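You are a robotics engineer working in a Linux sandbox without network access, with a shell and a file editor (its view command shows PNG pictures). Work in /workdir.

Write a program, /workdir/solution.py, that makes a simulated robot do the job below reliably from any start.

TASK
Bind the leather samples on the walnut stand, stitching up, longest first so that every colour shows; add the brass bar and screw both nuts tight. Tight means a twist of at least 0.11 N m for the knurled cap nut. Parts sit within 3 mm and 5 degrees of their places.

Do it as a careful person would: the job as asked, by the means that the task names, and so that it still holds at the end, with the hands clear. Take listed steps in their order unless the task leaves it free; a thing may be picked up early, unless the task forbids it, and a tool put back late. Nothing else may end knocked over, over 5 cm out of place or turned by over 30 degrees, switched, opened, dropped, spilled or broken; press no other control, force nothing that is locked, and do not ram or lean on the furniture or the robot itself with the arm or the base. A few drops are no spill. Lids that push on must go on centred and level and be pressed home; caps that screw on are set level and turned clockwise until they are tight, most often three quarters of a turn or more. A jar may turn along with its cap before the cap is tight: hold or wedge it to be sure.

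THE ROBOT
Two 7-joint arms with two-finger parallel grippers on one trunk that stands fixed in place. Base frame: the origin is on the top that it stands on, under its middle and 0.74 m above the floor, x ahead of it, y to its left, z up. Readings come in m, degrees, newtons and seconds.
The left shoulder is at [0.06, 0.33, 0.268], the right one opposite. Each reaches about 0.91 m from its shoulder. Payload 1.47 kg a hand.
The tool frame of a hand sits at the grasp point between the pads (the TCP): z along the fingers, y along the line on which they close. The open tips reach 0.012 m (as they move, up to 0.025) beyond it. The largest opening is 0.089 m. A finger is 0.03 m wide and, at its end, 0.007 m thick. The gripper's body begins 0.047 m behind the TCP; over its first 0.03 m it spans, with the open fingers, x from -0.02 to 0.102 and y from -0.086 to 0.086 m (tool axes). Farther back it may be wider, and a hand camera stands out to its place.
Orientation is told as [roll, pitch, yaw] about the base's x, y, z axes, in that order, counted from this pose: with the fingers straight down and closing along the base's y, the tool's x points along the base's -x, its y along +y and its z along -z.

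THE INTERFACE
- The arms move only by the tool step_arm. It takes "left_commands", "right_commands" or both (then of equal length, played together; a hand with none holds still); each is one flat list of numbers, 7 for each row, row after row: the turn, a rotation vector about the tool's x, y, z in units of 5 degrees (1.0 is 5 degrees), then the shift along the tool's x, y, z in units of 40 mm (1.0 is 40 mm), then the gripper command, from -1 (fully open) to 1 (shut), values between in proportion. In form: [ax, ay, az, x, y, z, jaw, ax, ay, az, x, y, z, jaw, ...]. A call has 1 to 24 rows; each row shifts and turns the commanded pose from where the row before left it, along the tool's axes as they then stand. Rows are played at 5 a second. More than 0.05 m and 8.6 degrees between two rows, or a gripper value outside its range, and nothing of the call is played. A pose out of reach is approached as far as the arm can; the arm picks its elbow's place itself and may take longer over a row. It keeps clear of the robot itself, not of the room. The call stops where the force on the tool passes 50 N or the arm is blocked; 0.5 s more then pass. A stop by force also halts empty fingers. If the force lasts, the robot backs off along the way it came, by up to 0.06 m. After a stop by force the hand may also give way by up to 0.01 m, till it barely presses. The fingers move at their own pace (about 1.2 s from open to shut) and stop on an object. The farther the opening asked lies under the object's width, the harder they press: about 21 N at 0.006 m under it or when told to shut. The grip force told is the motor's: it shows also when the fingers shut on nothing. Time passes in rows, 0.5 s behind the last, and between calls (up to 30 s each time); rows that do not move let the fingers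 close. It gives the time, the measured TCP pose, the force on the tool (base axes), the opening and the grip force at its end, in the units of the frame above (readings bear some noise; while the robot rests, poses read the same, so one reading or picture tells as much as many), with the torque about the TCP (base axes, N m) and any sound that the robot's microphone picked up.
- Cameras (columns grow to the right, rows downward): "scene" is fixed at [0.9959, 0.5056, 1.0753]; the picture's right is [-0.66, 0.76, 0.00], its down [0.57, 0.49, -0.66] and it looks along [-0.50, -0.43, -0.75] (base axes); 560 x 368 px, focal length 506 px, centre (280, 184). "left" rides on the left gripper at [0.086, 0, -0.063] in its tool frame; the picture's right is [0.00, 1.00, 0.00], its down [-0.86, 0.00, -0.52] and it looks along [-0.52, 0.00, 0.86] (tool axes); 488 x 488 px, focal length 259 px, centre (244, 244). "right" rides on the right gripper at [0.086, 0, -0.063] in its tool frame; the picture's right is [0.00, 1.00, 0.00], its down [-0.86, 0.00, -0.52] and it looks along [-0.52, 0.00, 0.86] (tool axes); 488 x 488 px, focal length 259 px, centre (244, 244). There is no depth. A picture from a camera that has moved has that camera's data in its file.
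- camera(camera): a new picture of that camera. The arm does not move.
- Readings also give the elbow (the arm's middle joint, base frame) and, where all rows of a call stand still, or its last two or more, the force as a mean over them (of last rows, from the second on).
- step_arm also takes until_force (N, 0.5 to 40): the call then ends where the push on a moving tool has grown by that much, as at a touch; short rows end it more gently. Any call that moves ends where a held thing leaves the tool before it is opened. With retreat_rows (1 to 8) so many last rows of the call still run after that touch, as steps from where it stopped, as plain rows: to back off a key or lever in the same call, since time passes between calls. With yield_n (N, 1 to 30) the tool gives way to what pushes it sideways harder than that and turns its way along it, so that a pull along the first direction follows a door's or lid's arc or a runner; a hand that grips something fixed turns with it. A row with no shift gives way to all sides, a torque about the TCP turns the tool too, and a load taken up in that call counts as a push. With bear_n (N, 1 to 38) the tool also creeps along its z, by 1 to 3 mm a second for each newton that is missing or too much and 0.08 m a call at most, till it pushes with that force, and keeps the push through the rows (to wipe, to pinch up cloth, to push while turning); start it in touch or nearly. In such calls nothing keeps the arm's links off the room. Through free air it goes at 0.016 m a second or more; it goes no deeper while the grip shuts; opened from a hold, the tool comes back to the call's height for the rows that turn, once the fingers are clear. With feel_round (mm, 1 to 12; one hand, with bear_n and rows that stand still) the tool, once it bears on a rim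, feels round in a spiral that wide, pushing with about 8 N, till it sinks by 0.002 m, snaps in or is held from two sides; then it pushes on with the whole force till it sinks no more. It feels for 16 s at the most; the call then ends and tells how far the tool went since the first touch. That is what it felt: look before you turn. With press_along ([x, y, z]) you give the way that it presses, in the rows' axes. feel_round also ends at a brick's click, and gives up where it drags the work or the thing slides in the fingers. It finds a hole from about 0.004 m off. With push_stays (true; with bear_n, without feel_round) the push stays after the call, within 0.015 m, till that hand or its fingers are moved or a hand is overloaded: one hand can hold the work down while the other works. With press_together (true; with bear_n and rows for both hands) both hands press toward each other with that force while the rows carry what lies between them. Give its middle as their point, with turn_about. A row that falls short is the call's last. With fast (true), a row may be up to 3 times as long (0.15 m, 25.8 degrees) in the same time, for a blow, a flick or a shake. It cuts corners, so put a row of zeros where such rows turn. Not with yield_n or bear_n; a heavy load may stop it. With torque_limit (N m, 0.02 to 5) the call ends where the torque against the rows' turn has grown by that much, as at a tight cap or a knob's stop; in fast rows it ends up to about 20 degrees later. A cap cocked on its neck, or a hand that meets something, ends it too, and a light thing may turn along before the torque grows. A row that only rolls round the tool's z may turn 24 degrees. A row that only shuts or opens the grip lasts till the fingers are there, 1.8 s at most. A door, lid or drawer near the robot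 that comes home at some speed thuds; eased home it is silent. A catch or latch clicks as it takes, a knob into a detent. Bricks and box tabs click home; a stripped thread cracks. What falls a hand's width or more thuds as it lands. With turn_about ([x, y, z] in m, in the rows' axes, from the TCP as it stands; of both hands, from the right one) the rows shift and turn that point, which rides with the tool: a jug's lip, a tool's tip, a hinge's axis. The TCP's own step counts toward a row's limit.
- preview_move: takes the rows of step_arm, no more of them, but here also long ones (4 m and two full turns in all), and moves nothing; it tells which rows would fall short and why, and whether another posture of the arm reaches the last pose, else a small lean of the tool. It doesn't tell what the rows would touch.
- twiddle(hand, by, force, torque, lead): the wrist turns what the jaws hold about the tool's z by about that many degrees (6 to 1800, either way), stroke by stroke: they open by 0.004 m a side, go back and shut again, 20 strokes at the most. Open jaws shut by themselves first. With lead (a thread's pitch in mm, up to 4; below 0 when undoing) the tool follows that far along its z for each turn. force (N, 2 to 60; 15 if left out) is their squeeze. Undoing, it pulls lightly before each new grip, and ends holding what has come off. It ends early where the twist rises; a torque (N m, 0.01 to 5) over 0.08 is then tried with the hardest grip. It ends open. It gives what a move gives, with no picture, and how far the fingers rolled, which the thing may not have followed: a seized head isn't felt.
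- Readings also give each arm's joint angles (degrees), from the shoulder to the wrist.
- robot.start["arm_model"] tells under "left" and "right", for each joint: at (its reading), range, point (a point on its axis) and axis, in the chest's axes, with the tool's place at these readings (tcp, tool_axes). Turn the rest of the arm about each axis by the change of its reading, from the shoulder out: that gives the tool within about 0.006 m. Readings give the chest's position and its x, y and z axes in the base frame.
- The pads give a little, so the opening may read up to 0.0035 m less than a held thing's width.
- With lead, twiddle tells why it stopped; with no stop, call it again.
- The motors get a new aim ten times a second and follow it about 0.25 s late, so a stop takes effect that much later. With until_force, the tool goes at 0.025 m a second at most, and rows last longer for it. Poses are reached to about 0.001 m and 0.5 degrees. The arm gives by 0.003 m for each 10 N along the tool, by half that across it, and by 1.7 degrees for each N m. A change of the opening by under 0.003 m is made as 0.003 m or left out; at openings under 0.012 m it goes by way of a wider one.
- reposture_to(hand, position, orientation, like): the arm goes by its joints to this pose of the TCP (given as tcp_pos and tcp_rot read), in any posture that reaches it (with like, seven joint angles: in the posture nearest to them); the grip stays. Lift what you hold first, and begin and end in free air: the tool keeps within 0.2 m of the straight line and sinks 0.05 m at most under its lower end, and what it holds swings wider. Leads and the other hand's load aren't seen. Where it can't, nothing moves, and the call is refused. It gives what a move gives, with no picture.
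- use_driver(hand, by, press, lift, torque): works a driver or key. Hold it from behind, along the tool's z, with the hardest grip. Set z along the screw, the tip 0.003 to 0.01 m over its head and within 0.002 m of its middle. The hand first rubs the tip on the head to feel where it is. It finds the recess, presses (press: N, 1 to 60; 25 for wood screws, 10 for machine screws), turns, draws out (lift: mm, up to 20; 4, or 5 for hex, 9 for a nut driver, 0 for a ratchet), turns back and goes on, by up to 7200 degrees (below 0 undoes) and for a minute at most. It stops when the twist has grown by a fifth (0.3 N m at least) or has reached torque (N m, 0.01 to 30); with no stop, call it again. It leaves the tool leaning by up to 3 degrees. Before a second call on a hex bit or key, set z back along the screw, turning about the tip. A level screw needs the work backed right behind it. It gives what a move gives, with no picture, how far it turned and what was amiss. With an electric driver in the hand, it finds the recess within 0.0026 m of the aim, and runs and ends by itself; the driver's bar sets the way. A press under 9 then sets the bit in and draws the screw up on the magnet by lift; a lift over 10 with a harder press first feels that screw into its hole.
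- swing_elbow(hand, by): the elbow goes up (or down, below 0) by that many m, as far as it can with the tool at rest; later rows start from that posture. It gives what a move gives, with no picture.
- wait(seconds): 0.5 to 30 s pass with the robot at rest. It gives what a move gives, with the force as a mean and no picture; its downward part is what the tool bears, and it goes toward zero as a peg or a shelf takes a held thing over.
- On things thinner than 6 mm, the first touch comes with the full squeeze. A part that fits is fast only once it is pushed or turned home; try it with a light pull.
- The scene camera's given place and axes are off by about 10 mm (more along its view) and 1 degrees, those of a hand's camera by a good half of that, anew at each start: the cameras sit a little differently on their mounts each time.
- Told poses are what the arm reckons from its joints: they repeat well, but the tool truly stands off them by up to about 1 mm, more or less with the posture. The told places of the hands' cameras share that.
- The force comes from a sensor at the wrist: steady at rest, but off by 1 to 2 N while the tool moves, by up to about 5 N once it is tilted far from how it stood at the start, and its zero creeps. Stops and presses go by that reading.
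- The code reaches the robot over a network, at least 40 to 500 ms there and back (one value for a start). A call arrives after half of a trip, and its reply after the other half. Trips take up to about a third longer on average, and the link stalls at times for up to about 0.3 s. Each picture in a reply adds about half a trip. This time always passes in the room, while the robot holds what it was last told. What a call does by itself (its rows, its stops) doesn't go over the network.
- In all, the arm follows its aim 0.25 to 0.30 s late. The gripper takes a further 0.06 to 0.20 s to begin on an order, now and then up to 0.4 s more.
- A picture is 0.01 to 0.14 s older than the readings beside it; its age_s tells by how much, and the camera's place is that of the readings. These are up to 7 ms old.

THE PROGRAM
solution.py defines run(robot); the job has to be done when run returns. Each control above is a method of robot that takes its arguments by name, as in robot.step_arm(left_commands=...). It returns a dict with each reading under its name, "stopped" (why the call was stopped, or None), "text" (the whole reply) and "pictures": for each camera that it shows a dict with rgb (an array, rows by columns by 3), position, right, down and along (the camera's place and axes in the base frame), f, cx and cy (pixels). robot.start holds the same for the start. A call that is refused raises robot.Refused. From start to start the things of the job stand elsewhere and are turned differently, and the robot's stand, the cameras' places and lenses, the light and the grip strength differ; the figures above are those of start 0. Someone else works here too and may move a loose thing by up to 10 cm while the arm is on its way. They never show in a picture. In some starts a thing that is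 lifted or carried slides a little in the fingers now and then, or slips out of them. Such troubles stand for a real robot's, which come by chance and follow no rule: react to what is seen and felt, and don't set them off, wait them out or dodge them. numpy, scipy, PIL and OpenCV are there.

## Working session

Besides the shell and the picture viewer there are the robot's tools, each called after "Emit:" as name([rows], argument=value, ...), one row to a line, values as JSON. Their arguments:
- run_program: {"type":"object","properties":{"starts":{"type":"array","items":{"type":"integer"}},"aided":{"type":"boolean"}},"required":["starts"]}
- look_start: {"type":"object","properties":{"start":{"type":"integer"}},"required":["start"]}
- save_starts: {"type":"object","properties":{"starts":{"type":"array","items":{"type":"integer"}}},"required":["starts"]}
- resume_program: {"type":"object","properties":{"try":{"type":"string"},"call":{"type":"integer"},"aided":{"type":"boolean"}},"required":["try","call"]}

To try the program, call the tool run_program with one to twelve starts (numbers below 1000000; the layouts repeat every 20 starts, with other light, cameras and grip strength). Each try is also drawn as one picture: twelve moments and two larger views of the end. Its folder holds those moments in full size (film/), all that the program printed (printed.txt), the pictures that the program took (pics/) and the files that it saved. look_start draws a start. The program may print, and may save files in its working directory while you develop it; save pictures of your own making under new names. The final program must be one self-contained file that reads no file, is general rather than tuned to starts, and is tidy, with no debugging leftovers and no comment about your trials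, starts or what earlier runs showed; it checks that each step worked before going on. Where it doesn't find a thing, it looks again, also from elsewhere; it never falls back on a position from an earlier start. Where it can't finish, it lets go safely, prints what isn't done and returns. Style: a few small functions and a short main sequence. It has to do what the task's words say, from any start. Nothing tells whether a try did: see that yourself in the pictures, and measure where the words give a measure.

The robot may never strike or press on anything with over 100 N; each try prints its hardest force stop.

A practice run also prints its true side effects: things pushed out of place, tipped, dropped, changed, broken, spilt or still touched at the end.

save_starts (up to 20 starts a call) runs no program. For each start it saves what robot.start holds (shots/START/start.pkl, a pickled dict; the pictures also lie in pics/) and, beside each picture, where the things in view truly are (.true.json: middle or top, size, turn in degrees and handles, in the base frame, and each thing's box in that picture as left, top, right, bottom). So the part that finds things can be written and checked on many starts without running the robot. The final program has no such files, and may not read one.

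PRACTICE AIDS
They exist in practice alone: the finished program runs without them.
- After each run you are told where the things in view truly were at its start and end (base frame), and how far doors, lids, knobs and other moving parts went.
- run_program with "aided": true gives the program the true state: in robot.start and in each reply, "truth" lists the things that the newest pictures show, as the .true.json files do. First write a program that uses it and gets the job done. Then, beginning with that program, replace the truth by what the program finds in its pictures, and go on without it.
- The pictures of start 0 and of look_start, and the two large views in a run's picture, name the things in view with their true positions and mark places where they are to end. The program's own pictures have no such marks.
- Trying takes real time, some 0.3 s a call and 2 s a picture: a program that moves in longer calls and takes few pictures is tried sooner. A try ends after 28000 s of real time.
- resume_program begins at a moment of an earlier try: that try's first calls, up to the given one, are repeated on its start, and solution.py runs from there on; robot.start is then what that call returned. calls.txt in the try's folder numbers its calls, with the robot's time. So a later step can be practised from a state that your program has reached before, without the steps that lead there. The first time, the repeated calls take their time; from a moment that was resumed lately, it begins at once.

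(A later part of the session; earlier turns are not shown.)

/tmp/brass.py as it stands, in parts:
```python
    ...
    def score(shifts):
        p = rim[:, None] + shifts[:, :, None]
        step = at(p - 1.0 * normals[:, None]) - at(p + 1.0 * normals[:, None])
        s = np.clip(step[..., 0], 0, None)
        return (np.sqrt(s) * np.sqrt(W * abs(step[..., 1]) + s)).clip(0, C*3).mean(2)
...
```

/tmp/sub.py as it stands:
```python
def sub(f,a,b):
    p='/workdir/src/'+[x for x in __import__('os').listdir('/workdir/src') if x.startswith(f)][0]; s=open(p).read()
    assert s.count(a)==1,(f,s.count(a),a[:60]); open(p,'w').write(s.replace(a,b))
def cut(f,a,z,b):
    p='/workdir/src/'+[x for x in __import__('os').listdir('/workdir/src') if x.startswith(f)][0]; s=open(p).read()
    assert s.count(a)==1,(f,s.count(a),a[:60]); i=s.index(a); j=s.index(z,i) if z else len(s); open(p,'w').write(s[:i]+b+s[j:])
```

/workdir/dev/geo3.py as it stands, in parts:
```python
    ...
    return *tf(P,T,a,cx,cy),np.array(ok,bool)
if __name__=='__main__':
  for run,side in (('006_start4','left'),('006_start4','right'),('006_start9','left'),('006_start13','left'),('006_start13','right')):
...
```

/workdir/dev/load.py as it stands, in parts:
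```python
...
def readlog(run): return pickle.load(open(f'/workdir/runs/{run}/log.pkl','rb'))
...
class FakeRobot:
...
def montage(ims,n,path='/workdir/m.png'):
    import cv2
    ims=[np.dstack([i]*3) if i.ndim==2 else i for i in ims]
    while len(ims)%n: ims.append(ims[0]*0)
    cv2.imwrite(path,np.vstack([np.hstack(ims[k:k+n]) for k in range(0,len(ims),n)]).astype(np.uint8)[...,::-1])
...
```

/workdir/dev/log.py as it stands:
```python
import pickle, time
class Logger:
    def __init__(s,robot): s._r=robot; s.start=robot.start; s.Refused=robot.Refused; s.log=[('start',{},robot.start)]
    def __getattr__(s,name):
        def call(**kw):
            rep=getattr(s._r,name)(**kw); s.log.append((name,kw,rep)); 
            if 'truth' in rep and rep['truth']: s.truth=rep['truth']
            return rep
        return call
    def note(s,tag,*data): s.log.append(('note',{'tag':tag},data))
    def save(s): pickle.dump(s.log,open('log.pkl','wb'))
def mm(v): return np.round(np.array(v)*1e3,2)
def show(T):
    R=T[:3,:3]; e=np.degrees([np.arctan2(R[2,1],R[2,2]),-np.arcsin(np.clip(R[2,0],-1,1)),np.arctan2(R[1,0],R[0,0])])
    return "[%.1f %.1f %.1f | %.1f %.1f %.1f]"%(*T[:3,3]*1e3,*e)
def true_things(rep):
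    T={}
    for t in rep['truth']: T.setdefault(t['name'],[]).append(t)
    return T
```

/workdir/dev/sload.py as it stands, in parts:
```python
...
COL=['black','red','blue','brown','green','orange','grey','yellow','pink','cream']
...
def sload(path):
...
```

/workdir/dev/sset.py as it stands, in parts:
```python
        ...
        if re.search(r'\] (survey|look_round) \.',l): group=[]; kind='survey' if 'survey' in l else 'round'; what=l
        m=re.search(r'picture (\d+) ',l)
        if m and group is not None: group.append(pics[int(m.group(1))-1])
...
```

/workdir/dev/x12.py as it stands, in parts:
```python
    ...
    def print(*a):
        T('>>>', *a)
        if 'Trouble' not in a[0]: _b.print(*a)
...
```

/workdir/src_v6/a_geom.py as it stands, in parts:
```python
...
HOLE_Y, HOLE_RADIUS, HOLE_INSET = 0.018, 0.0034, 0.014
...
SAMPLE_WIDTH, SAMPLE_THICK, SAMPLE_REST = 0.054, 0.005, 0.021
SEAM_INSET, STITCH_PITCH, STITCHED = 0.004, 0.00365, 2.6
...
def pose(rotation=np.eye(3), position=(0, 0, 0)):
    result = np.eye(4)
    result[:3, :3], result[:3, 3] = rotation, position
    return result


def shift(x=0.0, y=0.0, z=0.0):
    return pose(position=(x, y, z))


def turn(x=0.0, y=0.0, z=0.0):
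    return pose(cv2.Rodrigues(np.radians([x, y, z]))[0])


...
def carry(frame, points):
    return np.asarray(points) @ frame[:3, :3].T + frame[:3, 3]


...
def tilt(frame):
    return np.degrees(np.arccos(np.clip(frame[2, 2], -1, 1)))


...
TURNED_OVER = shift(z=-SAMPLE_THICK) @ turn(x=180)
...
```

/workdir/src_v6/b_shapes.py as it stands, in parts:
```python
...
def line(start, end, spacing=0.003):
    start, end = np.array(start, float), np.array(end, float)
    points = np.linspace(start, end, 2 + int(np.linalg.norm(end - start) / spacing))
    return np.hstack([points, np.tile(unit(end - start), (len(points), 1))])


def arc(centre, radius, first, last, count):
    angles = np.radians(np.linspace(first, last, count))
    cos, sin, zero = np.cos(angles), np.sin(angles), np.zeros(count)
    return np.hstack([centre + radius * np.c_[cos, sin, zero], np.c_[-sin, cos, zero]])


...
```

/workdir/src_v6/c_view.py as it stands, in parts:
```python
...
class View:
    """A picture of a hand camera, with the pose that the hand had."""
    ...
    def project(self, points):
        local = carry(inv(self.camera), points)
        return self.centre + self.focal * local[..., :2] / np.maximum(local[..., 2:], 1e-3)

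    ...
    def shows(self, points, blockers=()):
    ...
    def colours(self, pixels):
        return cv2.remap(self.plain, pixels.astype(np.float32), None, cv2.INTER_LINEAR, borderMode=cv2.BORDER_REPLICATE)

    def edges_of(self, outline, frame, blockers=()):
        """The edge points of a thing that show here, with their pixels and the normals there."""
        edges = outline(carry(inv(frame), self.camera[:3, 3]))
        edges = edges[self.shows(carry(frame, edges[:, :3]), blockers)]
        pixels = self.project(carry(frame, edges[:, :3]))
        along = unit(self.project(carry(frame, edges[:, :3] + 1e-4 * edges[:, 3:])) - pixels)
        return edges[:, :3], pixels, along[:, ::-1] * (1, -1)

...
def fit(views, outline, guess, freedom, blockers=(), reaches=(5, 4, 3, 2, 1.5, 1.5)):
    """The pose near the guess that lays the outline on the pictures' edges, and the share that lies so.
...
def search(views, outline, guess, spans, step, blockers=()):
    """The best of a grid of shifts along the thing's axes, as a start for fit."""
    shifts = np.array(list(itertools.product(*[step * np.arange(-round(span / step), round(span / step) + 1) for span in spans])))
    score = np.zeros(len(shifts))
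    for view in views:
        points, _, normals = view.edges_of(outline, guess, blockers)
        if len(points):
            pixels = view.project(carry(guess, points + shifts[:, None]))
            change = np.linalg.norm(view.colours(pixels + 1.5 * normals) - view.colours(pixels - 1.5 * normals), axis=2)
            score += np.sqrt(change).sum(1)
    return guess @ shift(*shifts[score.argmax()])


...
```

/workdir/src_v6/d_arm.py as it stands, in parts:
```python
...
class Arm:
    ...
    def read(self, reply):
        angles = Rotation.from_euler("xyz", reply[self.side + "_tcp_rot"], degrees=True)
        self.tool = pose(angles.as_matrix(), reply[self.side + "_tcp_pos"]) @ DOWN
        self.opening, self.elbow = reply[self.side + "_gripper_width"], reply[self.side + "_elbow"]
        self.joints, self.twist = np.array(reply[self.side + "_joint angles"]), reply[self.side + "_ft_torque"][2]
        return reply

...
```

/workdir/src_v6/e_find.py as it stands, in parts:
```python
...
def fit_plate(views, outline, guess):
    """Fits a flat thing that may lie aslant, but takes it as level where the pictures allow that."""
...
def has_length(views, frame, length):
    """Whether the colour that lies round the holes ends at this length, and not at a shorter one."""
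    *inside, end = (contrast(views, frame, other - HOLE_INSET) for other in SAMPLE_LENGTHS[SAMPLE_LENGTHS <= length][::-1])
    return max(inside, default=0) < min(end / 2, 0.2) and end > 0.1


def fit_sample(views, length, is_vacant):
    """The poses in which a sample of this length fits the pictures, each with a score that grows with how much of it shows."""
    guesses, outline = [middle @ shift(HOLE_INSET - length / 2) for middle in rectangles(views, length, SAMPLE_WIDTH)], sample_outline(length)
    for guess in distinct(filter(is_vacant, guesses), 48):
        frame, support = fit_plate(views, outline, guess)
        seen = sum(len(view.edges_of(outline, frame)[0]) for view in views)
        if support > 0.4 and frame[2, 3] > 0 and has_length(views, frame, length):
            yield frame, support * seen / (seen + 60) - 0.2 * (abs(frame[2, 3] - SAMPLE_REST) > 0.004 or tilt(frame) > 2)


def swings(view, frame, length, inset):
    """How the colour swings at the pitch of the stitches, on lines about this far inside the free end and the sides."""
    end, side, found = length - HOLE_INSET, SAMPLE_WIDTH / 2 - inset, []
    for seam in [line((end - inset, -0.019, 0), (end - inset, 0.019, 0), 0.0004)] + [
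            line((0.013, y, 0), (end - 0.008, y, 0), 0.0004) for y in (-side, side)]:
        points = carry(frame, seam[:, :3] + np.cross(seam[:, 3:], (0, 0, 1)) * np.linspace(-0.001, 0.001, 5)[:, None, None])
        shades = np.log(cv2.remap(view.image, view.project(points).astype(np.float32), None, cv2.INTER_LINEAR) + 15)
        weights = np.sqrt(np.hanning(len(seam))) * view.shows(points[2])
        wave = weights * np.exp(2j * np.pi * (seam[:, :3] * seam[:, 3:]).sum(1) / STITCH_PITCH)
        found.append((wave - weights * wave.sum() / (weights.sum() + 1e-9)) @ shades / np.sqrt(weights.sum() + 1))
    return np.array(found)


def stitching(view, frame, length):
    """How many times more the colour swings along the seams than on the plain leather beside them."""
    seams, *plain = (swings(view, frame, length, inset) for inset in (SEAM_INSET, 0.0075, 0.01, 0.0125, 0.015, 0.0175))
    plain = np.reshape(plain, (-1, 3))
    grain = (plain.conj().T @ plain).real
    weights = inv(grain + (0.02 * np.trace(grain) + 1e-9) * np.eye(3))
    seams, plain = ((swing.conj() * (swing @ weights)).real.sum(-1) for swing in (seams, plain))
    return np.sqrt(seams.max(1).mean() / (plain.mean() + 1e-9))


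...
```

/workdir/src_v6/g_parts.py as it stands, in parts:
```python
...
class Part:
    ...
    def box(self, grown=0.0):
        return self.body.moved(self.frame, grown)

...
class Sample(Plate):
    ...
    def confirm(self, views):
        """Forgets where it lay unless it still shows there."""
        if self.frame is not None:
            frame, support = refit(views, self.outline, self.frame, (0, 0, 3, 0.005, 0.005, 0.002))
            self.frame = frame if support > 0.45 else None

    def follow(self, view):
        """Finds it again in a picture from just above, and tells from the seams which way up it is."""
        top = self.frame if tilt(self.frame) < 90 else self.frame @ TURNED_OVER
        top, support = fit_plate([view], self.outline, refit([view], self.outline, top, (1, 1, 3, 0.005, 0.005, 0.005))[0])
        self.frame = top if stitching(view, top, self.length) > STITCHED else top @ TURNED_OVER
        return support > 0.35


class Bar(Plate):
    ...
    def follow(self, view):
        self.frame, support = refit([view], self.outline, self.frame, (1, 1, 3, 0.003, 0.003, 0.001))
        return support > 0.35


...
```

```bash
cd /workdir && ls -la runs/*/log.pkl | awk '{print $5/1e6, $9}' | tail -40 | tr '\n' ';'; echo; cat dev/load.py; cat dev/sload.py; cat /tmp/c4.py; ls /tmp/sd | wc -l; free -g | head -2; nproc
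```

```text
15.2035 runs/016_start9/log.pkl;17.4096 runs/017_start20/log.pkl;15.2195 runs/017_start28/log.pkl;15.277 runs/017_start34/log.pkl;16.7162 runs/017_start39/log.pkl;4.55304 runs/020_start13/log.pkl;35.3043 runs/021_start0/log.pkl;3.10501 runs/022_start14/log.pkl;0.278523 runs/023_start14/log.pkl;0.59759 runs/024_start14/log.pkl;9.88884 runs/025_start11/log.pkl;7.44811 runs/027_start9/log.pkl;7.43927 runs/028_start9/log.pkl;40.4199 runs/029_start41/log.pkl;2.57529 runs/030_start14/log.pkl;0.154672 runs/031_start41/log.pkl;0.099178 runs/032_start41/log.pkl;13.9041 runs/034_start3/log.pkl;13.8992 runs/034_start58/log.pkl;37.1011 runs/036_start47/log.pkl;1.88735 runs/037_start47/log.pkl;131.835 runs/039_start60/log.pkl;154.539 runs/039_start61/log.pkl;190.527 runs/039_start64/log.pkl;120.596 runs/039_start66/log.pkl;137.625 runs/039_start69/log.pkl;100.558 runs/039_start72/log.pkl;134.127 runs/039_start73/log.pkl;93.4917 runs/039_start75/log.pkl;117.415 runs/040_start80/log.pkl;120.391 runs/040_start82/log.pkl;125.405 runs/040_start83/log.pkl;125.561 runs/040_start84/log.pkl;112.793 runs/040_start85/log.pkl;87.8156 runs/040_start86/log.pkl;136.755 runs/040_start87/log.pkl;143.433 runs/040_start88/log.pkl;200.004 runs/040_start89/log.pkl;75.901 runs/040_start90/log.pkl;122.666 runs/040_start91/log.pkl;
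import pickle, sys, glob
sys.path.insert(0,'/workdir')
def source(*extra):
    return ''.join(open(f).read() for f in sorted(glob.glob('/workdir/src/*.py'))+list(extra))
def readlog(run): return pickle.load(open(f'/workdir/runs/{run}/log.pkl','rb'))
import numpy as np
class FakeRobot:
    def __init__(s,start): s.start=start
def replay(run, G):
    """arms, list of (tag, view, truth)"""
    log=readlog(run); robot=FakeRobot(log[0][2]); arms={s:G['Arm'](robot,s) for s in ('left','right')}; out=[]
    for i,(n,kw,rep) in enumerate(log):
        if n=='note':
            if kw['tag']=='mount': out[-1][1].arm.mount=rep[0]
            continue
        if 'left_tcp_pos' in rep and n!='preview_move':
            for a in arms.values(): a.read(rep)
        if n=='camera' and kw['camera']!='scene':
            side=kw['camera']; v=G['View'](rep['pictures'][side],arms[side]); v.index=i
            tag=log[i+1][1]['tag'] if i+1<len(log) and log[i+1][0]=='note' else None
            v.rgb=rep['pictures'][side]['rgb']
            out.append((tag,v,rep.get('truth')))
    return arms,out
def montage(ims,n,path='/workdir/m.png'):
    import cv2
    ims=[np.dstack([i]*3) if i.ndim==2 else i for i in ims]
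    while len(ims)%n: ims.append(ims[0]*0)
    cv2.imwrite(path,np.vstack([np.hstack(ims[k:k+n]) for k in range(0,len(ims),n)]).astype(np.uint8)[...,::-1])
RUNS=['016_start0','016_start8','016_start9','016_start14','017_start20','017_start28','017_start34','017_start39']
import sys,re,time; sys.path.insert(0,'/workdir')
from dev.load import *
exec(source('/workdir/dev/log.py'))
COL=['black','red','blue','brown','green','orange','grey','yellow','pink','cream']
def make_boards(b,frames,samples):
    b.boards=[]
    for f,side in zip(frames,(1,-1)):
        B=Board.__new__(Board); B.frame=f; B.fixed=[]
        for k,s in enumerate(b.samples):
            m=samples[k+1]@s.body.frame; m=shift(*m[:2,3])@turn(z=heading(m))
            if side*(m[1,3]-(frames[0][1,3]+frames[1][1,3])/2)>0: B.fixed.append(Box(inv(f)@m,(0.008-s.length/2,s.length/2-0.008),(-0.012,0.012),(0,SAMPLE_REST-SAMPLE_THICK)))
        b.boards.append(B)
def sload(path):
    D=pickle.load(open(path,'rb')); b=Bench(FakeRobot(D['start'])); b.stand=D['stand']; b.bound=b.parts[:D['bound']]
    make_boards(b,D['boards'],D['samples'])
    for k,s in enumerate(b.samples):
        if s not in b.bound: s.frame=D['samples'][k+1]
    views=[]; truth={}
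    for p in D['pics']:
        a=b.arms[p['side']=='right']; a.tool=shift(*p['pos']); a.opening=p['opening']; a.mount=p['mount']; v=View(p['pic'],a); v.rgb=p['pic']['rgb']; views.append(v)
        for t in p['truth']: truth[t['name']+('' if 'board' not in t['name'] else ' L' if t['centre'][1]>0.05 else ' R')]=t
    return b,views,truth,D
def true_boards(b,truth):
    for B,n in zip(b.boards,'LR'):
        t=truth.get('sample board '+n)
        if t: B.frame=shift(*t['centre'][:2])@turn(z=(t['yaw'])%180-90)
def home(b):
    for a in b.arms:
        a.joints=np.array([-a.sense*a.bearing(a.home),-15,0,120,0,75,a.winding(a.home)-180]); *_,(e,j,p)=a.postures([a.home]*5); a.joints=j; a.tool=a.aim=a.home
exec(open('/workdir/dev/sload.py').read())
def ok(b,P,opening,n=4):
    out=[]
    for p in sorted(P,key=lambda p:p[0]):
        for a in b.arms:
            legs=list(zip([a.aim,*p[1]],p[1]))
            if a.comfortable([t for l in legs for t in a.sweep(*l)]) and a.comfortable(sum([b.route(a,s_,g,opening)+[g] for s_,g in legs],[])): out.append((p,a.side)); break
        if len(out)>=n: break
    return out
sh=lambda T:re.sub(r'\.\d','',show(T))
for key in sys.argv[1:]:
    f=glob.glob(f'/tmp/sd/*{key}*')[0]; b,views,truth,D=sload(f); true_boards(b,truth); home(b)
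    s=b.samples[len(b.bound)]; s.frame=None; b.find_samples(views,b.samples[len(b.bound):] if D['kind']=='survey' else [s])
    if s.frame is None: print(key,'not seen'); continue
    locate(b,s); P=plans_to_shift(b,s); Dr=plans_to_bind(b,s); print(key,s.name,sh(s.box().frame),'stand',sh(b.stand),'direct',len(Dr),'shift',len(P))
    G=ok(b,Dr,0.067,1) or ok(b,P,0.0888,1)
    for p,side in G: print('   %.2f'%p[0],side,sh(p[1][0]),p[2][0].width,p[2][0].pitch)
    if G: continue
    m=s.box().frame; s.frame=None; t=time.time(); P=[w for be in [*heading(m)+np.arange(0,360,15),*(heading(w)+k for w in [b.stand]+[x.frame for x in b.boards] for k in (0,180))] for w in slides(b,s,m,be)]; print('   drag',len(P),'%.0f s'%(time.time()-t))
    seen=set()
    for p,side in ok(b,P,0.001,40):
        d=mm(p[2][-1][:3,3]).astype(int); key=(tuple(d),p[3])
        if key not in seen and len(seen)<3: seen.add(key); print('   %.2f'%p[0],side,sh(p[1][0]),d,'press' if p[3] else 'push')
141
               total        used        free      shared  buff/cache   available
Mem:               3           0           3           0           0           3
2
```

```bash
cd /workdir && cat dev/log.py | head -40; grep -B8 -A3 -m1 "stitching" runs/040_start85/trace.txt | cut -c1-150; python - <<'E'
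import sys; sys.path.insert(0,'/workdir')
from dev.load import *
L=[x for x in readlog('040_start90') if x[0]!='note']
print(next(r['truth'] for n,k,r in L if n=='camera' and len(r.get('truth') or [])>10)[1])
E
```

```text
import pickle, time
class Logger:
    def __init__(s,robot): s._r=robot; s.start=robot.start; s.Refused=robot.Refused; s.log=[('start',{},robot.start)]
    def __getattr__(s,name):
        def call(**kw):
            rep=getattr(s._r,name)(**kw); s.log.append((name,kw,rep)); 
            if 'truth' in rep and rep['truth']: s.truth=rep['truth']
            return rep
        return call
    def note(s,tag,*data): s.log.append(('note',{'tag':tag},data))
    def save(s): pickle.dump(s.log,open('log.pkl','wb'))
def mm(v): return np.round(np.array(v)*1e3,2)
def show(T):
    R=T[:3,:3]; e=np.degrees([np.arctan2(R[2,1],R[2,2]),-np.arcsin(np.clip(R[2,0],-1,1)),np.arctan2(R[1,0],R[0,0])])
    return "[%.1f %.1f %.1f | %.1f %.1f %.1f]"%(*T[:3,3]*1e3,*e)
def true_things(rep):
    T={}
    for t in rep['truth']: T.setdefault(t['name'],[]).append(t)
    return T
[ 104.0 #70 cpu   35]     spot box [176.5 309.9 14.0 | 0.0 -0.0 145.3][11.91  8.44  9.  ]
[ 104.0 #70 cpu   35]     spot box [94.1 124.9 6.0 | 0.0 -0.0 85.1][25.53 11.8   9.  ]
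[ 104.0 #70 cpu   35]   survey -> None
[ 104.0 #70 cpu   35] bind . sample 1 @[179.3 245.7 21.2 | 0.0 -0.0 1.0]
[ 104.0 #70 cpu   35]   locate -> None sample 1 @[179.3 245.7 21.0 | 0.0 -0.0 1.0]
[ 104.0 #71 cpu   35]   choose 6 -> right 0.00 [234.3 246.7 36.6 | 180.0 0.0 -179.0] [271.4 62.8 39.2 | 180.0 -0.0 177.4]
[ 140.2 #75 cpu   35]     picture 14 right [234.6 246.3 66.4 | -179.9 -0.0 -179.0]
[ 140.2 #75 cpu   35]   refit -> ([179.1 245.3 20.7 | 0.2 0.0 1.0], 0.741)
[ 140.2 #75 cpu   35]   stitching -> 15.357
[ 146.8 #79 cpu   35]   pick_up -> True sample 1
[ 146.8 #79 cpu   35] thread . sample 1
[ 150.1 #81 cpu   35] STAGED sample 1 [292.5 120.3 127.3 | -179.9 -0.2 178.4]
{'name': 'black leather sample', 'centre': [0.252, 0.242, 0.019], 'size': [0.054, 0.152, 0.005], 'yaw': 91.0, 'tilt': 0, 'foot_top_z': [0.016, 0.021]}
```

```bash
cd /workdir && cat > dev/fset.py <<'E'
"""saves each sample's last-look picture with the prior frame and the truth to /tmp/fd"""
import os
exec(open('/workdir/dev/sload.py').read())
os.makedirs('/tmp/fd',exist_ok=True)
def parse(s):
    v=[float(x) for x in s.replace('|',' ').split()]
    return pose(Rotation.from_euler('xyz',v[3:],degrees=True).as_matrix(),np.array(v[:3])/1e3)
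for path in sorted(sum([glob.glob(f'/workdir/runs/{a}*/log.pkl') for a in sys.argv[1:]],[])):
    run=path.split('/')[-2]; log=readlog(run); pics=[]; pos={}
    for i,(n,kw,rep) in enumerate(log):
        if n=='note':
            if kw['tag']=='mount': pics[-1]['mount']=rep[0]
        elif n=='camera':
            sd=kw['camera']; pics.append(dict(side=sd,pic=rep['pictures'][sd],truth=rep.get('truth'),pos=last[sd+'_tcp_pos'],opening=last[sd+'_gripper_width']))
        elif 'left_tcp_pos' in rep and n!='preview_move': last=rep
    stand=None
    for l in open(path.replace('log.pkl','trace.txt')):
        if m:=re.search(r'locate -> None sample (\d+) @\[(.*?)\]',l): k,prior=int(m.group(1))-1,parse(m.group(2))
        if m:=re.search(r'picture (\d+) ',l): p=pics[int(m.group(1))-1]
        if m:=re.search(r'#(\d+).*stitching -> ([\d.]+)',l):
            t=[t for t in p['truth'] or [] if t['name'].startswith(COL[k])]
            pickle.dump(dict(p,k=k,prior=prior,true=t[0] if t else None,value=float(m.group(2)),start={q:v for q,v in log[0][2].items() if q not in('pictures','truth')}),open(f'/tmp/fd/{run}_{int(m.group(1)):04d}.pkl','wb'))
E
python dev/fset.py 039 040; ls /tmp/fd | wc -l
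cat > /tmp/f1.py <<'E'
exec(open('/workdir/dev/sload.py').read())
def fload(f):
    D=pickle.load(open(f,'rb')); a=Arm(FakeRobot(D['start']),D['side']); a.tool=shift(*D['pos']); a.opening=D['opening']; a.mount=D['mount']; v=View(D['pic'],a); v.rgb=D['pic']['rgb']
    s=Sample(D['k']); s.frame=D['prior']; return D,v,s
if __name__=='__main__':
    R=collections.defaultdict(list)
    for f in sorted(glob.glob('/tmp/fd/*')):
        D,v,s=fload(f); ok=s.follow(v); t=D['true']
        if t is None or not ok: continue
        top=s.frame if tilt(s.frame)<90 else s.frame@TURNED_OVER
        val=stitching(v,top,s.length); err=np.linalg.norm(s.box().frame[:3,3]-t['centre'])*1e3
        R[D['k'],t['tilt']>90].append((round(val,1),round(err),f[-19:-4].replace('start','')))
    for key in sorted(R):
        x=sorted(R[key],reverse=bool(key[1])); print(COL[key[0]],'DOWN' if key[1] else 'up',len(x),'med',x[len(x)//2][0],[(float(a),b,c) for a,b,c in x[:(7 if key==(0,False) else 3)]])
E
python /tmp/f1.py
```

```text
291
black up 43 med 19.5 [(1.2, 8, '40_85_0265'), (1.3, 4, '40_85_0210'), (1.4, 11, '40_85_0204'), (1.6, 3, '40_85_0197'), (2.4, 4, '40_85_0184'), (2.6, 9, '40_85_0191'), (7.4, 3, '40_87_1321')]
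black DOWN 6 med 1.2 [(1.8, 1, '40_85_0583'), (1.5, 1, '40_85_0355'), (1.3, 1, '40_85_0679')]
red up 24 med 40.3 [(17.5, 1, '40_89_0103'), (18.6, 1, '40_86_0324'), (19.5, 1, '40_91_0551')]
blue up 47 med 26.0 [(1.0, 80, '40_83_0246'), (1.2, 76, '40_83_0239'), (2.1, 76, '40_83_0258')]
blue DOWN 2 med 1.1 [(1.5, 1, '40_83_0216'), (1.1, 1, '40_83_0222')]
brown up 20 med 35.3 [(16.6, 1, '39_73_0384'), (17.7, 1, '40_84_0850'), (18.2, 1, '40_86_0517')]
brown DOWN 12 med 1.4 [(1.8, 1, '40_89_0913'), (1.6, 1, '40_89_0793'), (1.5, 2, '40_89_0659')]
green up 28 med 29.4 [(1.4, 6, '39_64_0847'), (7.2, 15, '40_80_0800'), (14.4, 1, '39_75_0274')]
green DOWN 6 med 1.2 [(1.7, 0, '40_80_0625'), (1.5, 1, '40_80_0619'), (1.5, 0, '40_80_0696')]
orange up 25 med 16.3 [(9.1, 1, '40_89_1143'), (9.5, 1, '39_75_0363'), (9.7, 2, '39_75_0301')]
orange DOWN 4 med 1.2 [(1.7, 1, '40_82_1051'), (1.4, 1, '40_82_1044'), (1.2, 1, '40_82_0957')]
grey up 14 med 16.7 [(9.2, 1, '40_80_0930'), (9.7, 1, '39_61_0513'), (12.1, 1, '39_73_0533')]
yellow up 14 med 14.0 [(7.9, 4, '40_89_1778'), (8.4, 0, '39_75_0444'), (8.4, 0, '40_89_1415')]
pink up 7 med 8.6 [(5.4, 1, '39_61_0736'), (6.4, 1, '39_75_0534'), (7.8, 1, '39_61_0589')]
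cream up 4 med 21.1 [(8.8, 1, '39_75_0561'), (10.8, 1, '39_75_0624'), (21.1, 1, '39_66_0844')]
```

```bash
cd /workdir && cat > /tmp/f2.py <<'E'
exec(open('/tmp/f1.py').read().split("if __name__")[0])
ims=[]
for key in sys.argv[1:]:
    D,v,s=fload(glob.glob(f'/tmp/fd/*{key}*')[0]); ok=s.follow(v); im=(255*(v.rgb/255.)**0.7).astype(np.uint8).copy()
    top=s.frame if tilt(s.frame)<90 else s.frame@TURNED_OVER
    for p in v.edges_of(s.outline,top)[1]: cv2.circle(im,tuple(np.round(p).astype(int)),1,(0,255,0),-1)
    cv2.putText(im,key,(5,15),0,0.5,(255,0,0),1); ims.append(im)
    print(key,ok,'prior',show(D['prior']),'fit',show(top),'mid',mm(s.box().frame[:3,3]).round(),'true',D['true'] and (D['true']['centre'],D['true']['yaw'],D['true']['tilt']),'%.2f'%fit([v],s.outline,top,(0,0,0,0,0,0))[1])
montage(ims,3)
E
python /tmp/f2.py 85_0184 85_0265 83_0239 64_0847 80_0800 87_1321
```

```text
85_0184 True prior [236.9 98.2 23.3 | 0.0 -0.0 0.1] fit [236.1 98.4 26.4 | 4.2 -1.5 0.5] mid [298.  99.  26.] true ([0.299, 0.098, 0.022], 90.0, 0) 0.68
85_0265 True prior [236.8 98.2 24.1 | -179.5 -1.7 0.5] fit [237.4 103.0 30.2 | -0.0 -0.0 -0.0] mid [299. 103.  28.] true ([0.299, 0.098, 0.022], 90.0, 0) 0.54
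83_0239 True prior [181.9 -58.3 21.0 | 0.0 0.0 -5.3] fit [184.8 -56.0 24.8 | -0.0 -0.0 -5.3] mid [236. -61.  22.] true ([0.243, -0.136, 0.024], 84.0, 0) 0.42
64_0847 True prior [285.9 -49.2 12.2 | 12.7 -1.8 179.3] fit [287.2 -49.4 13.1 | 8.4 -6.6 178.3] mid [247. -49.  15.] true ([0.246, -0.049, 0.009], 88.0, 13) 0.41
80_0800 True prior [193.7 241.6 21.0 | 0.0 -0.0 0.8] fit [185.7 240.9 21.2 | 0.0 -0.0 -0.2] mid [226. 241.  19.] true ([0.211, 0.241, 0.019], 90.0, 0) 0.45
87_1321 True prior [307.4 246.2 21.0 | 0.0 0.0 -179.7] fit [309.6 245.9 20.5 | -0.0 0.0 -179.8] mid [248. 246.  18.] true ([0.245, 0.245, 0.019], 90.0, 0) 0.67
```

View /workdir/m.png

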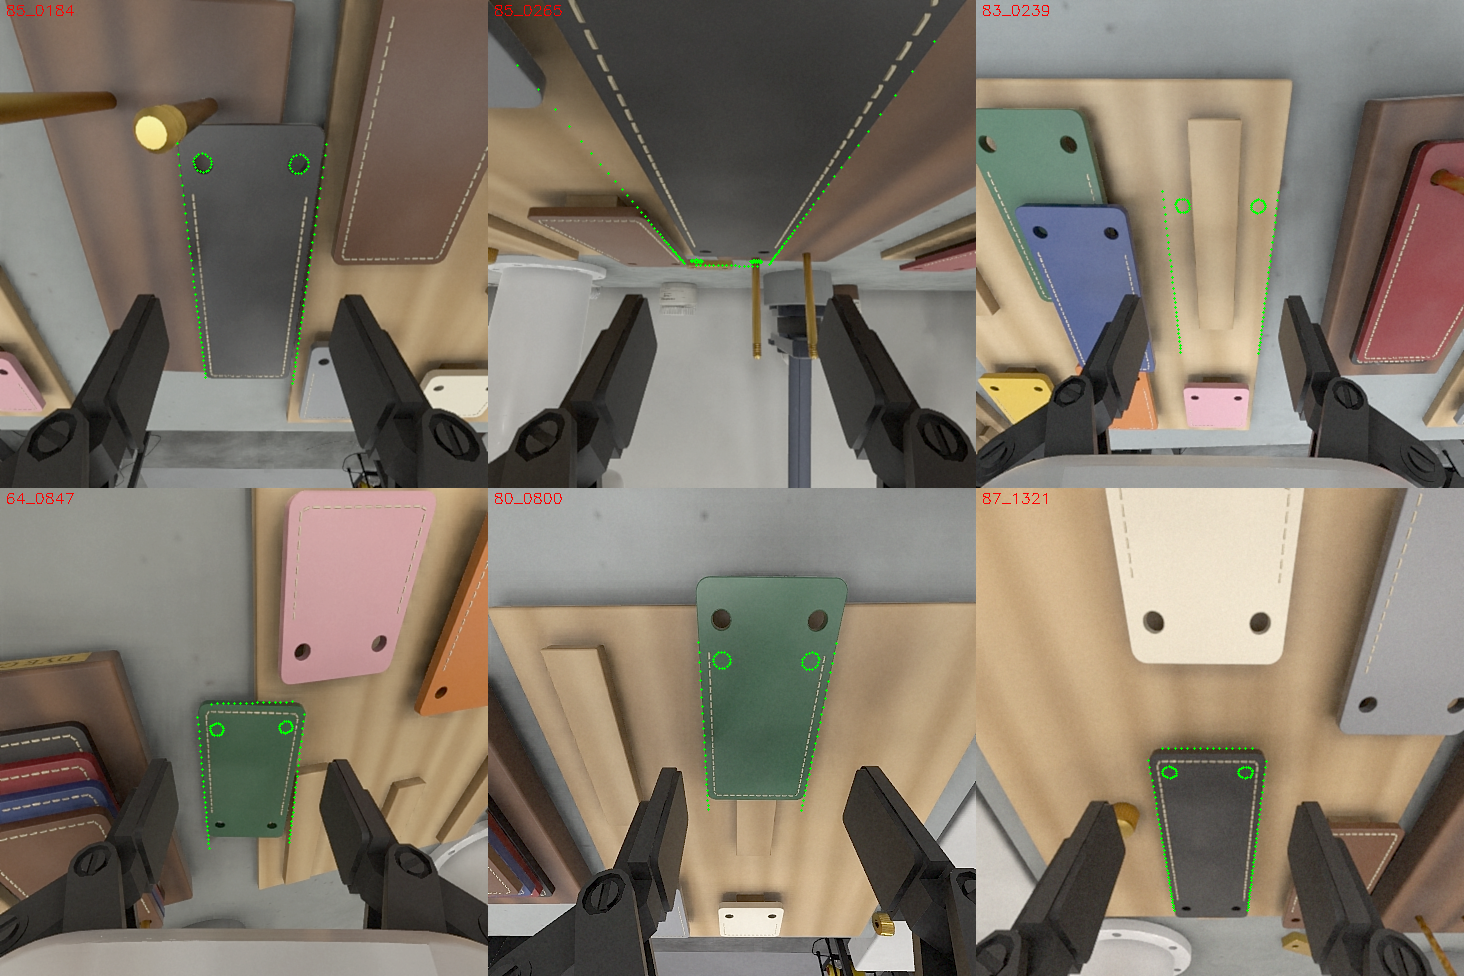

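```bash
cd /workdir && cat > /tmp/f3.py <<'E'
exec(open('/tmp/f1.py').read().split("if __name__")[0])
def holes(views, frame):
    rings = carry(frame, [arc((0, y, 0), radius, 0, 330, 12)[:, :3] for y in (-HOLE_Y, HOLE_Y) for radius in (0.0015, 0.0055)]).reshape(2,2,12,3)
    found=[]
    for view,ring in itertools.product(views,rings):
        if view.shows(ring[0]).all():
            inner, outer = np.log(view.colours(view.project(ring)) + 12)
            plain=np.median(outer,0)
            found.append(np.median(np.linalg.norm(inner-plain,axis=1))-2*np.median(np.linalg.norm(outer-plain,axis=1)))
    return np.mean(found) if found else np.nan
R=collections.defaultdict(list); S=[]
for f in sorted(glob.glob('/tmp/fd/*')):
    D,v,s=fload(f); ok=s.follow(v); t=D['true']
    if t is None: continue
    top=s.frame if tilt(s.frame)<90 else s.frame@TURNED_OVER
    err=np.linalg.norm(s.box().frame[:3,3]-t['centre'])*1e3; key=f[-19:-4].replace('start','')
    other=top@shift(s.length-2*HOLE_INSET)@turn(z=180)
    sup=fit([v],s.outline,top,(0,0,0,0,0,0))[1]; o2,sup2=fit_plate([v],s.outline,other)
    S.append((round(sup,2),round(err),bool(has_length([v],top,s.length)),key))
    if err<4: R[D['k']].append((round(float(holes([v],top)),2),round(float(holes([v],o2)),2),round(sup-sup2,2),key))
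for k in sorted(R):
    x=R[k]; print(COL[k],len(x),'lowest',sorted(y for y in x if y[0]==y[0])[:4],'highest other',sorted([y for y in x if y[1]==y[1]],key=lambda y:-y[1])[:2],'nan',sum(y[0]!=y[0] for y in x))
print('good',[(float(a),*b) for a,*b in sorted(x for x in S if x[1]<4)[:14]]); print('bad',[(float(a),*b) for a,*b in sorted(x for x in S if x[1]>=4)]); print(sum(not x[2] for x in S if x[1]<4))
E
python /tmp/f3.py | sed 's/np.float64//g'
```

```text
black 45 lowest [(-0.11, 1.89, (-0.29), '40_87_0314'), (-0.09, 1.85, (-0.2), '40_87_1179'), (-0.09, 1.99, (-0.21), '40_87_1321'), (-0.08, 1.86, (-0.2), '40_87_1036')] highest other [(-0.07, 2.14, (-0.27), '40_87_0459'), (-0.07, 2.01, (-0.15), '40_87_0175')] nan 1
red 24 lowest [(0.58, -0.05, (0.1), '40_91_0551'), (1.06, -0.04, (0.01), '40_90_0303'), (1.2, -0.04, (0.12), '40_90_0167'), (1.23, -0.04, (0.18), '40_82_0319')] highest other [(1.43, -0.02, (0.16), '39_60_0106'), (1.52, -0.02, (0.11), '39_61_0105')] nan 3
blue 45 lowest [(0.31, -0.04, (0.15), '40_80_0368'), (0.49, -0.1, (0.09), '40_82_0495'), (0.52, -0.05, (0.1), '40_84_0793'), (0.75, -0.04, (0.22), '40_89_0274')] highest other [(2.05, -0.02, (0.23), '40_83_0216'), (1.08, -0.03, (0.17), '39_61_0261')] nan 0
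brown 31 lowest [(0.59, -0.04, (0.18), '40_83_0499'), (0.96, -0.06, (0.34), '40_89_0799'), (0.98, -0.06, (0.16), '39_64_0243'), (1.27, -0.04, (0.17), '40_80_0401')] highest other [(nan, 0.0, (0.4), '40_89_0906'), (nan, -0.01, (0.32), '40_89_0659')] nan 2
green 32 lowest [(0.3, -0.08, (0.26), '40_86_0698'), (0.33, -0.06, (0.1), '40_82_0803'), (0.6, -0.05, (0.32), '40_83_0941'), (0.93, -0.08, (0.14), '40_82_0697')] highest other [(2.83, -0.0, (0.35), '40_80_0696'), (1.63, -0.02, (0.27), '39_73_0417')] nan 0
orange 29 lowest [(0.95, -0.05, (0.25), '40_90_0528'), (0.96, -0.06, (0.17), '40_82_0845'), (1.02, -0.08, (0.15), '40_88_0474'), (1.07, -0.05, (0.28), '40_83_1074')] highest other [(1.4, 0.01, (0.25), '40_82_0951'), (1.38, 0.0, (0.24), '40_82_0957')] nan 0
grey 14 lowest [(1.59, -0.04, (0.46), '40_84_1108'), (1.64, -0.05, (0.33), '39_60_0379'), (1.71, -0.03, (0.44), '40_89_1382'), (2.06, -0.02, (0.37), '40_89_1175')] highest other [(2.27, -0.02, (0.34), '39_75_0411'), (2.06, -0.02, (0.37), '40_89_1175')] nan 0
yellow 14 lowest [(1.19, -0.15, (0.26), '40_89_1778'), (1.87, -0.04, (0.38), '40_80_0957'), (1.9, -0.08, (0.36), '39_75_0507'), (1.98, -0.16, (0.4), '40_80_1021')] highest other [(2.71, -0.02, (0.41), '39_75_0444'), (2.77, -0.02, (0.35), '40_90_0583')] nan 0
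pink 7 lowest [(2.06, -0.04, (0.43), '39_61_0736'), (2.5, -0.05, (0.38), '39_75_0534'), (2.5, -0.02, (0.42), '39_61_0589'), (2.51, -0.04, (0.44), '39_66_0817')] highest other [(2.5, -0.02, (0.42), '39_61_0589'), (2.64, -0.02, (0.41), '40_90_0694')] nan 0
cream 4 lowest [(2.6, -0.04, (0.53), '39_66_0844'), (2.65, -0.11, (0.45), '39_75_0624'), (2.68, -0.05, (0.44), '39_75_0561'), (2.78, -0.05, (0.48), '39_61_0769')] highest other [(2.6, -0.04, (0.53), '39_66_0844'), (2.78, -0.05, (0.48), '39_61_0769')] nan 0
good [(0.54, 2, True, '40_87_0175'), (0.56, 1, True, '39_73_0137'), (0.56, 2, True, '39_75_0140'), (0.62, 1, True, '39_69_0178'), (0.62, 3, True, '40_87_0896'), (0.63, 2, True, '40_87_0314'), (0.63, 3, True, '40_87_0756'), (0.65, 1, False, '39_73_0190'), (0.65, 1, True, '40_80_0203'), (0.65, 1, True, '40_89_0793'), (0.65, 3, True, '40_87_0459'), (0.66, 1, True, '40_87_0601'), (0.67, 1, True, '40_86_0077'), (0.67, 1, True, '40_90_0140')]
bad [(0.07, 79, False, '40_89_0820'), (0.07, 150, False, '40_85_0374'), (0.08, 28, False, '40_85_0287'), (0.13, 135, False, '40_85_0616'), (0.14, 238, False, '39_69_1060'), (0.14, 280, False, '39_64_0908'), (0.15, 48, False, '40_89_0931'), (0.16, 112, False, '39_60_0740'), (0.16, 205, True, '39_60_0659'), (0.18, 581, True, '39_72_0732'), (0.19, 311, False, '39_72_0305'), (0.2, 342, False, '39_64_1619'), (0.21, 265, False, '39_64_1208'), (0.27, 99, False, '40_80_0641'), (0.28, 112, False, '40_80_0718'), (0.31, 101, False, '40_82_0974'), (0.32, 113, False, '40_89_0577'), (0.33, 100, False, '40_89_0682'), (0.4, 113, False, '40_89_0491'), (0.41, 6, False, '39_64_0847'), (0.42, 76, False, '40_83_0239'), (0.44, 76, True, '40_83_0258'), (0.45, 15, False, '40_80_0800'), (0.5, 11, False, '40_85_0204'), (0.5, 77, True, '40_83_0252'), (0.52, 4, False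, '40_85_0210'), (0.54, 8, False, '40_85_0265'), (0.58, 80, True, '40_83_0246'), (0.62, 4, True, '40_89_1778'), (0.63, 9, False, '40_85_0191'), (0.68, 4, False, '40_85_0184')]
12
```

```bash
cd /workdir && python - <<'E'
exec(open('/tmp/sub.py').read())
sub('c_','''            pixels = view.project(carry(guess, points + shifts[:, None]))
            change = np.linalg.norm(view.colours(pixels + 1.5 * normals) - view.colours(pixels - 1.5 * normals), axis=2)
            score += np.sqrt(change).sum(1)
''','''            for first in range(0, len(shifts), 500):
                pixels = view.project(carry(guess, points + shifts[first:first + 500, None]))
                change = np.linalg.norm(view.colours(pixels + 1.5 * normals) - view.colours(pixels - 1.5 * normals), axis=2)
                score[first:first + 500] += np.sqrt(change).sum(1)
''')
sub('e_','''def fit_sample(views''','''def holes_missing(views, frame):
    """From 0, where both holes of a sample stand out from the leather round them, to 1, where they should show but do not."""
    marks = []
    for view, y in itertools.product(views, (-HOLE_Y, HOLE_Y)):
        rings = carry(frame, [arc((0, y, 0), radius, 0, 330, 12)[:, :3] for radius in (0.0015, 0.0055)])
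        if view.shows(rings[0]).all():
            shades = np.log(view.colours(view.project(rings)) + 12)
            hole, leather = np.median(np.linalg.norm(shades - np.median(shades[1], axis=0), axis=2), axis=1)
            marks.append(hole - 2 * leather)
    return np.clip(1 - np.mean(marks or 0.12) / 0.25, 0, 1)


def fit_sample(views''')
sub('e_','''            yield frame, support * seen / (seen + 60) - 0.2 * (abs(frame[2, 3] - SAMPLE_REST) > 0.004 or tilt(frame) > 2)''',
'''            astray = abs(frame[2, 3] - SAMPLE_REST) > 0.004 or tilt(frame) > 2
            yield frame, support * seen / (seen + 60) - 0.2 * astray - 0.12 * holes_missing(views, frame)''')
cut('e_','''    end, side, found = length''','''        shades = np.log(cv2.remap(view.image''','''    end, side, found = length - HOLE_INSET, SAMPLE_WIDTH / 2 - inset, []
    seams = [line((end - inset, -0.019, 0), (end - inset, 0.019, 0), 0.0004)]
    for y in (-side, side):
        seams += np.array_split(line((0.013, y, 0), (end - 0.008, y, 0), 0.0004), max(1, round(length / 0.045)))
    for seam in seams:
        points = carry(frame, seam[:, :3] + np.cross(seam[:, 3:], (0, 0, 1)) * np.linspace(-0.002, 0.002, 7)[:, None, None])
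''')
sub('e_','view.shows(points[2])','view.shows(points[3])')
sub('e_','(SEAM_INSET, 0.0075, 0.01, 0.0125, 0.015, 0.0175)','(SEAM_INSET, 0.009, 0.0135, 0.018)')
sub('g_','self.frame = frame if support > 0.45 else None','self.frame = frame if support - 0.3 * holes_missing(views, frame) > 0.42 else None')
sub('g_','''> STITCHED else top @ TURNED_OVER
        return support > 0.35''','''> STITCHED else top @ TURNED_OVER
        return support - 0.3 * holes_missing([view], top) > 0.38''')
E
python /tmp/f1.py; cat /tmp/b4.py
```

```text
black up 34 med 18.1 [(1.8, 11, '40_85_0204'), (2.1, 8, '40_85_0265'), (7.2, 9, '40_85_0191'), (7.3, 3, '40_85_0197'), (8.5, 4, '40_85_0210'), (8.9, 4, '40_85_0184'), (10.7, 1, '40_85_0075')]
black DOWN 6 med 1.3 [(1.5, 1, '40_85_0583'), (1.5, 1, '40_85_0355'), (1.4, 1, '40_85_0348')]
red up 24 med 27.5 [(11.9, 1, '39_61_0105'), (12.1, 1, '40_91_0551'), (12.3, 1, '40_89_0103')]
blue up 43 med 20.0 [(10.4, 2, '39_75_0193'), (10.8, 1, '39_75_0209'), (10.8, 1, '40_89_0274')]
blue DOWN 2 med 1.4 [(1.9, 1, '40_83_0216'), (1.4, 1, '40_83_0222')]
brown up 20 med 24.5 [(9.8, 1, '40_84_0850'), (10.8, 1, '40_86_0517'), (12.2, 1, '39_73_0384')]
brown DOWN 11 med 1.5 [(1.7, 1, '40_89_0560'), (1.6, 2, '40_89_0659'), (1.6, 1, '40_89_0793')]
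green up 26 med 24.1 [(10.7, 1, '40_89_1116'), (11.2, 1, '39_75_0274'), (13.1, 1, '39_61_0397')]
green DOWN 6 med 1.4 [(1.7, 0, '40_80_0625'), (1.5, 1, '40_80_0619'), (1.5, 0, '40_80_0696')]
orange up 25 med 13.9 [(6.8, 2, '39_75_0301'), (7.5, 1, '39_75_0363'), (7.7, 1, '40_89_1143')]
orange DOWN 4 med 1.4 [(1.5, 1, '40_82_1051'), (1.4, 1, '40_82_1044'), (1.4, 1, '40_82_0957')]
grey up 14 med 12.0 [(7.4, 1, '40_80_0930'), (7.5, 1, '39_61_0513'), (9.4, 1, '39_73_0533')]
yellow up 14 med 9.5 [(6.1, 4, '40_89_1778'), (6.7, 0, '39_75_0444'), (6.8, 1, '39_75_0507')]
pink up 7 med 8.5 [(5.4, 1, '39_61_0736'), (6.6, 1, '39_75_0534'), (7.5, 1, '39_61_0589')]
cream up 4 med 22.1 [(8.8, 1, '39_75_0561'), (10.4, 1, '39_75_0624'), (22.1, 1, '39_66_0844')]
exec(open('/workdir/dev/sload.py').read())
files=sorted(glob.glob('/tmp/sd/*.pkl'))[int(sys.argv[1])::2]; ok=0
for f in files:
    b,views,truth,D=sload(f); true_boards(b,truth)
    if not views: continue
    s0=b.samples[len(b.bound)]; s0.frame=None
    wanted=b.samples[len(b.bound):] if D['kind']=='survey' else [s0]
    if D['kind']!='survey':
        for k,s in enumerate(b.samples):
            t=truth.get(COL[k]+' leather sample')
            if t and s.frame is not None: s.frame=shift(*(t['centre']-s.box().frame[:3,3]))@s.frame
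    b.find_samples(views,wanted); out=[]
    for s in wanted:
        k=b.samples.index(s); t=truth.get(COL[k]+' leather sample')
        if s.frame is None:
            if t and D['kind']=='survey': out.append(f'miss{k+1}')
        elif not t or np.linalg.norm(s.box().frame[:3,3]-t['centre'])>0.005: out.append(f'WRONG{k+1} {show(s.frame)}')
    if out: print(f[12:-4].replace('start','').replace('survey','S'),*out)
    else: ok+=1
print('ok',ok)
```

```bash
cd /workdir && (timeout 560 python /tmp/b4.py 0 > /tmp/b4_0.txt 2>&1 &  timeout 560 python /tmp/b4.py 1 > /tmp/b4_1.txt 2>&1; wait); cat /tmp/b4_0.txt /tmp/b4_1.txt | tr '\n' ';'; cat dev/sset.py
```

```text
72_0347_S miss9;72_0449_S miss9;72_0550_S miss9;72_0658_S miss9;72_0774_S miss9;61_0469_S miss9;69_0438_S miss9;69_0958_S miss9;69_1019_S miss9;69_1098_S miss9;75_0346_S miss6;75_0607_S miss10;ok 59;72_0398_S miss9;72_0500_S miss9;72_0602_S miss9;72_0719_S miss9;69_0385_S miss9;69_0480_S miss9;69_0534_S miss9;69_0605_S miss9;69_0684_S miss9;69_0760_S miss9;69_0840_S miss9;69_0906_S miss9;73_0284_S miss4;75_0121_S miss1;75_0490_S miss8;ok 55;"""sset.py RUN...: saves the surveys and look_rounds of the runs (pictures, state, truth) to /tmp/sd"""
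import sys,re; sys.path.insert(0,'/workdir')
from dev.load import *
exec(source('/workdir/dev/log.py'))
def P(txt):
    n=[float(x) for x in re.search(r'\[(-?[\d.]+) (-?[\d.]+) (-?[\d.]+) \| (-?[\d.]+) (-?[\d.]+) (-?[\d.]+)\]',txt).groups()]
    return pose(Rotation.from_euler('xyz',n[3:],degrees=True).as_matrix(),np.array(n[:3])/1e3)
for run in sys.argv[1:]:
    log=readlog(run); calls=[x for x in log if x[0]!='note']; pics=[]
    for i,(n,kw,r) in enumerate(log):
        if n=='wait': last=r
        if n=='camera':
            side=kw['camera']; mount=next(x[2][0] for x in log[i+1:] if x[0]=='note' and x[1]['tag']=='mount')
            pics.append(dict(pic=r['pictures'][side],side=side,pos=last[side+'_tcp_pos'],opening=last[side+'_gripper_width'],truth=r.get('truth') or [],mount=mount))
    S=dict(boards=[],samples={}); names=[]; group=None; k=0
    for l in open(f'/workdir/runs/{run}/trace.txt'):
        m=re.search(r'#(\d+)',l)
        if not m: continue
        call=int(m.group(1))
        if 'level_mount ->' in l or 'follow_stand ->' in l and float(l.split(',')[-1].strip(' )\n'))>0.3: S['stand']=P(l)
        if 'find_board ->' in l and len(S['boards'])<2: S['boards'].append(P(l))
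        m=re.search(r'\]     sample (\d+) @',l)
        if m and int(m.group(1)) not in S['samples']: S['samples'][int(m.group(1))]=P(l)
        m=re.search(r'\] (bind|fasten) \. ([^@\n]*)',l)
        if m and m.group(2).strip() not in names: names.append(m.group(2).strip())
        if re.search(r'\] (survey|look_round) \.',l): group=[]; kind='survey' if 'survey' in l else 'round'; what=l
        m=re.search(r'picture (\d+) ',l)
        if m and group is not None: group.append(pics[int(m.group(1))-1])
        if re.search(r'(survey|look_round) ->',l) and group is not None:
            if names and len(names)<=10 and (kind=='survey' or '0.140' in what):
                pickle.dump(dict(S,bound=len(names)-1,pics=group,kind=kind,model=log[0][2]['arm_model'],start={k:v for k,v in log[0][2].items() if k not in('pictures','truth')}),open(f'/tmp/sd/{run}_{call:04d}_{kind}.pkl','wb')); k+=1
            group=None
    print(run,k)
```

```bash
cd /workdir && sed -e 's/^files=.*/files=[glob.glob(f"\/tmp\/sd\/*{k}*")[0] for k in sys.argv[1:]]; ok=0; holes_missing=lambda *a:0/' /tmp/b4.py > /tmp/b6.py && python /tmp/b6.py 75_0346 75_0607 73_0284 75_0121 75_0490 72_0347 69_0438 61_0469
```

```text
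75_0346_S miss6
75_0607_S miss10
73_0284_S miss4
75_0121_S miss1
75_0490_S miss8
72_0347_S miss9
69_0438_S miss9
61_0469_S miss9
ok 0
```

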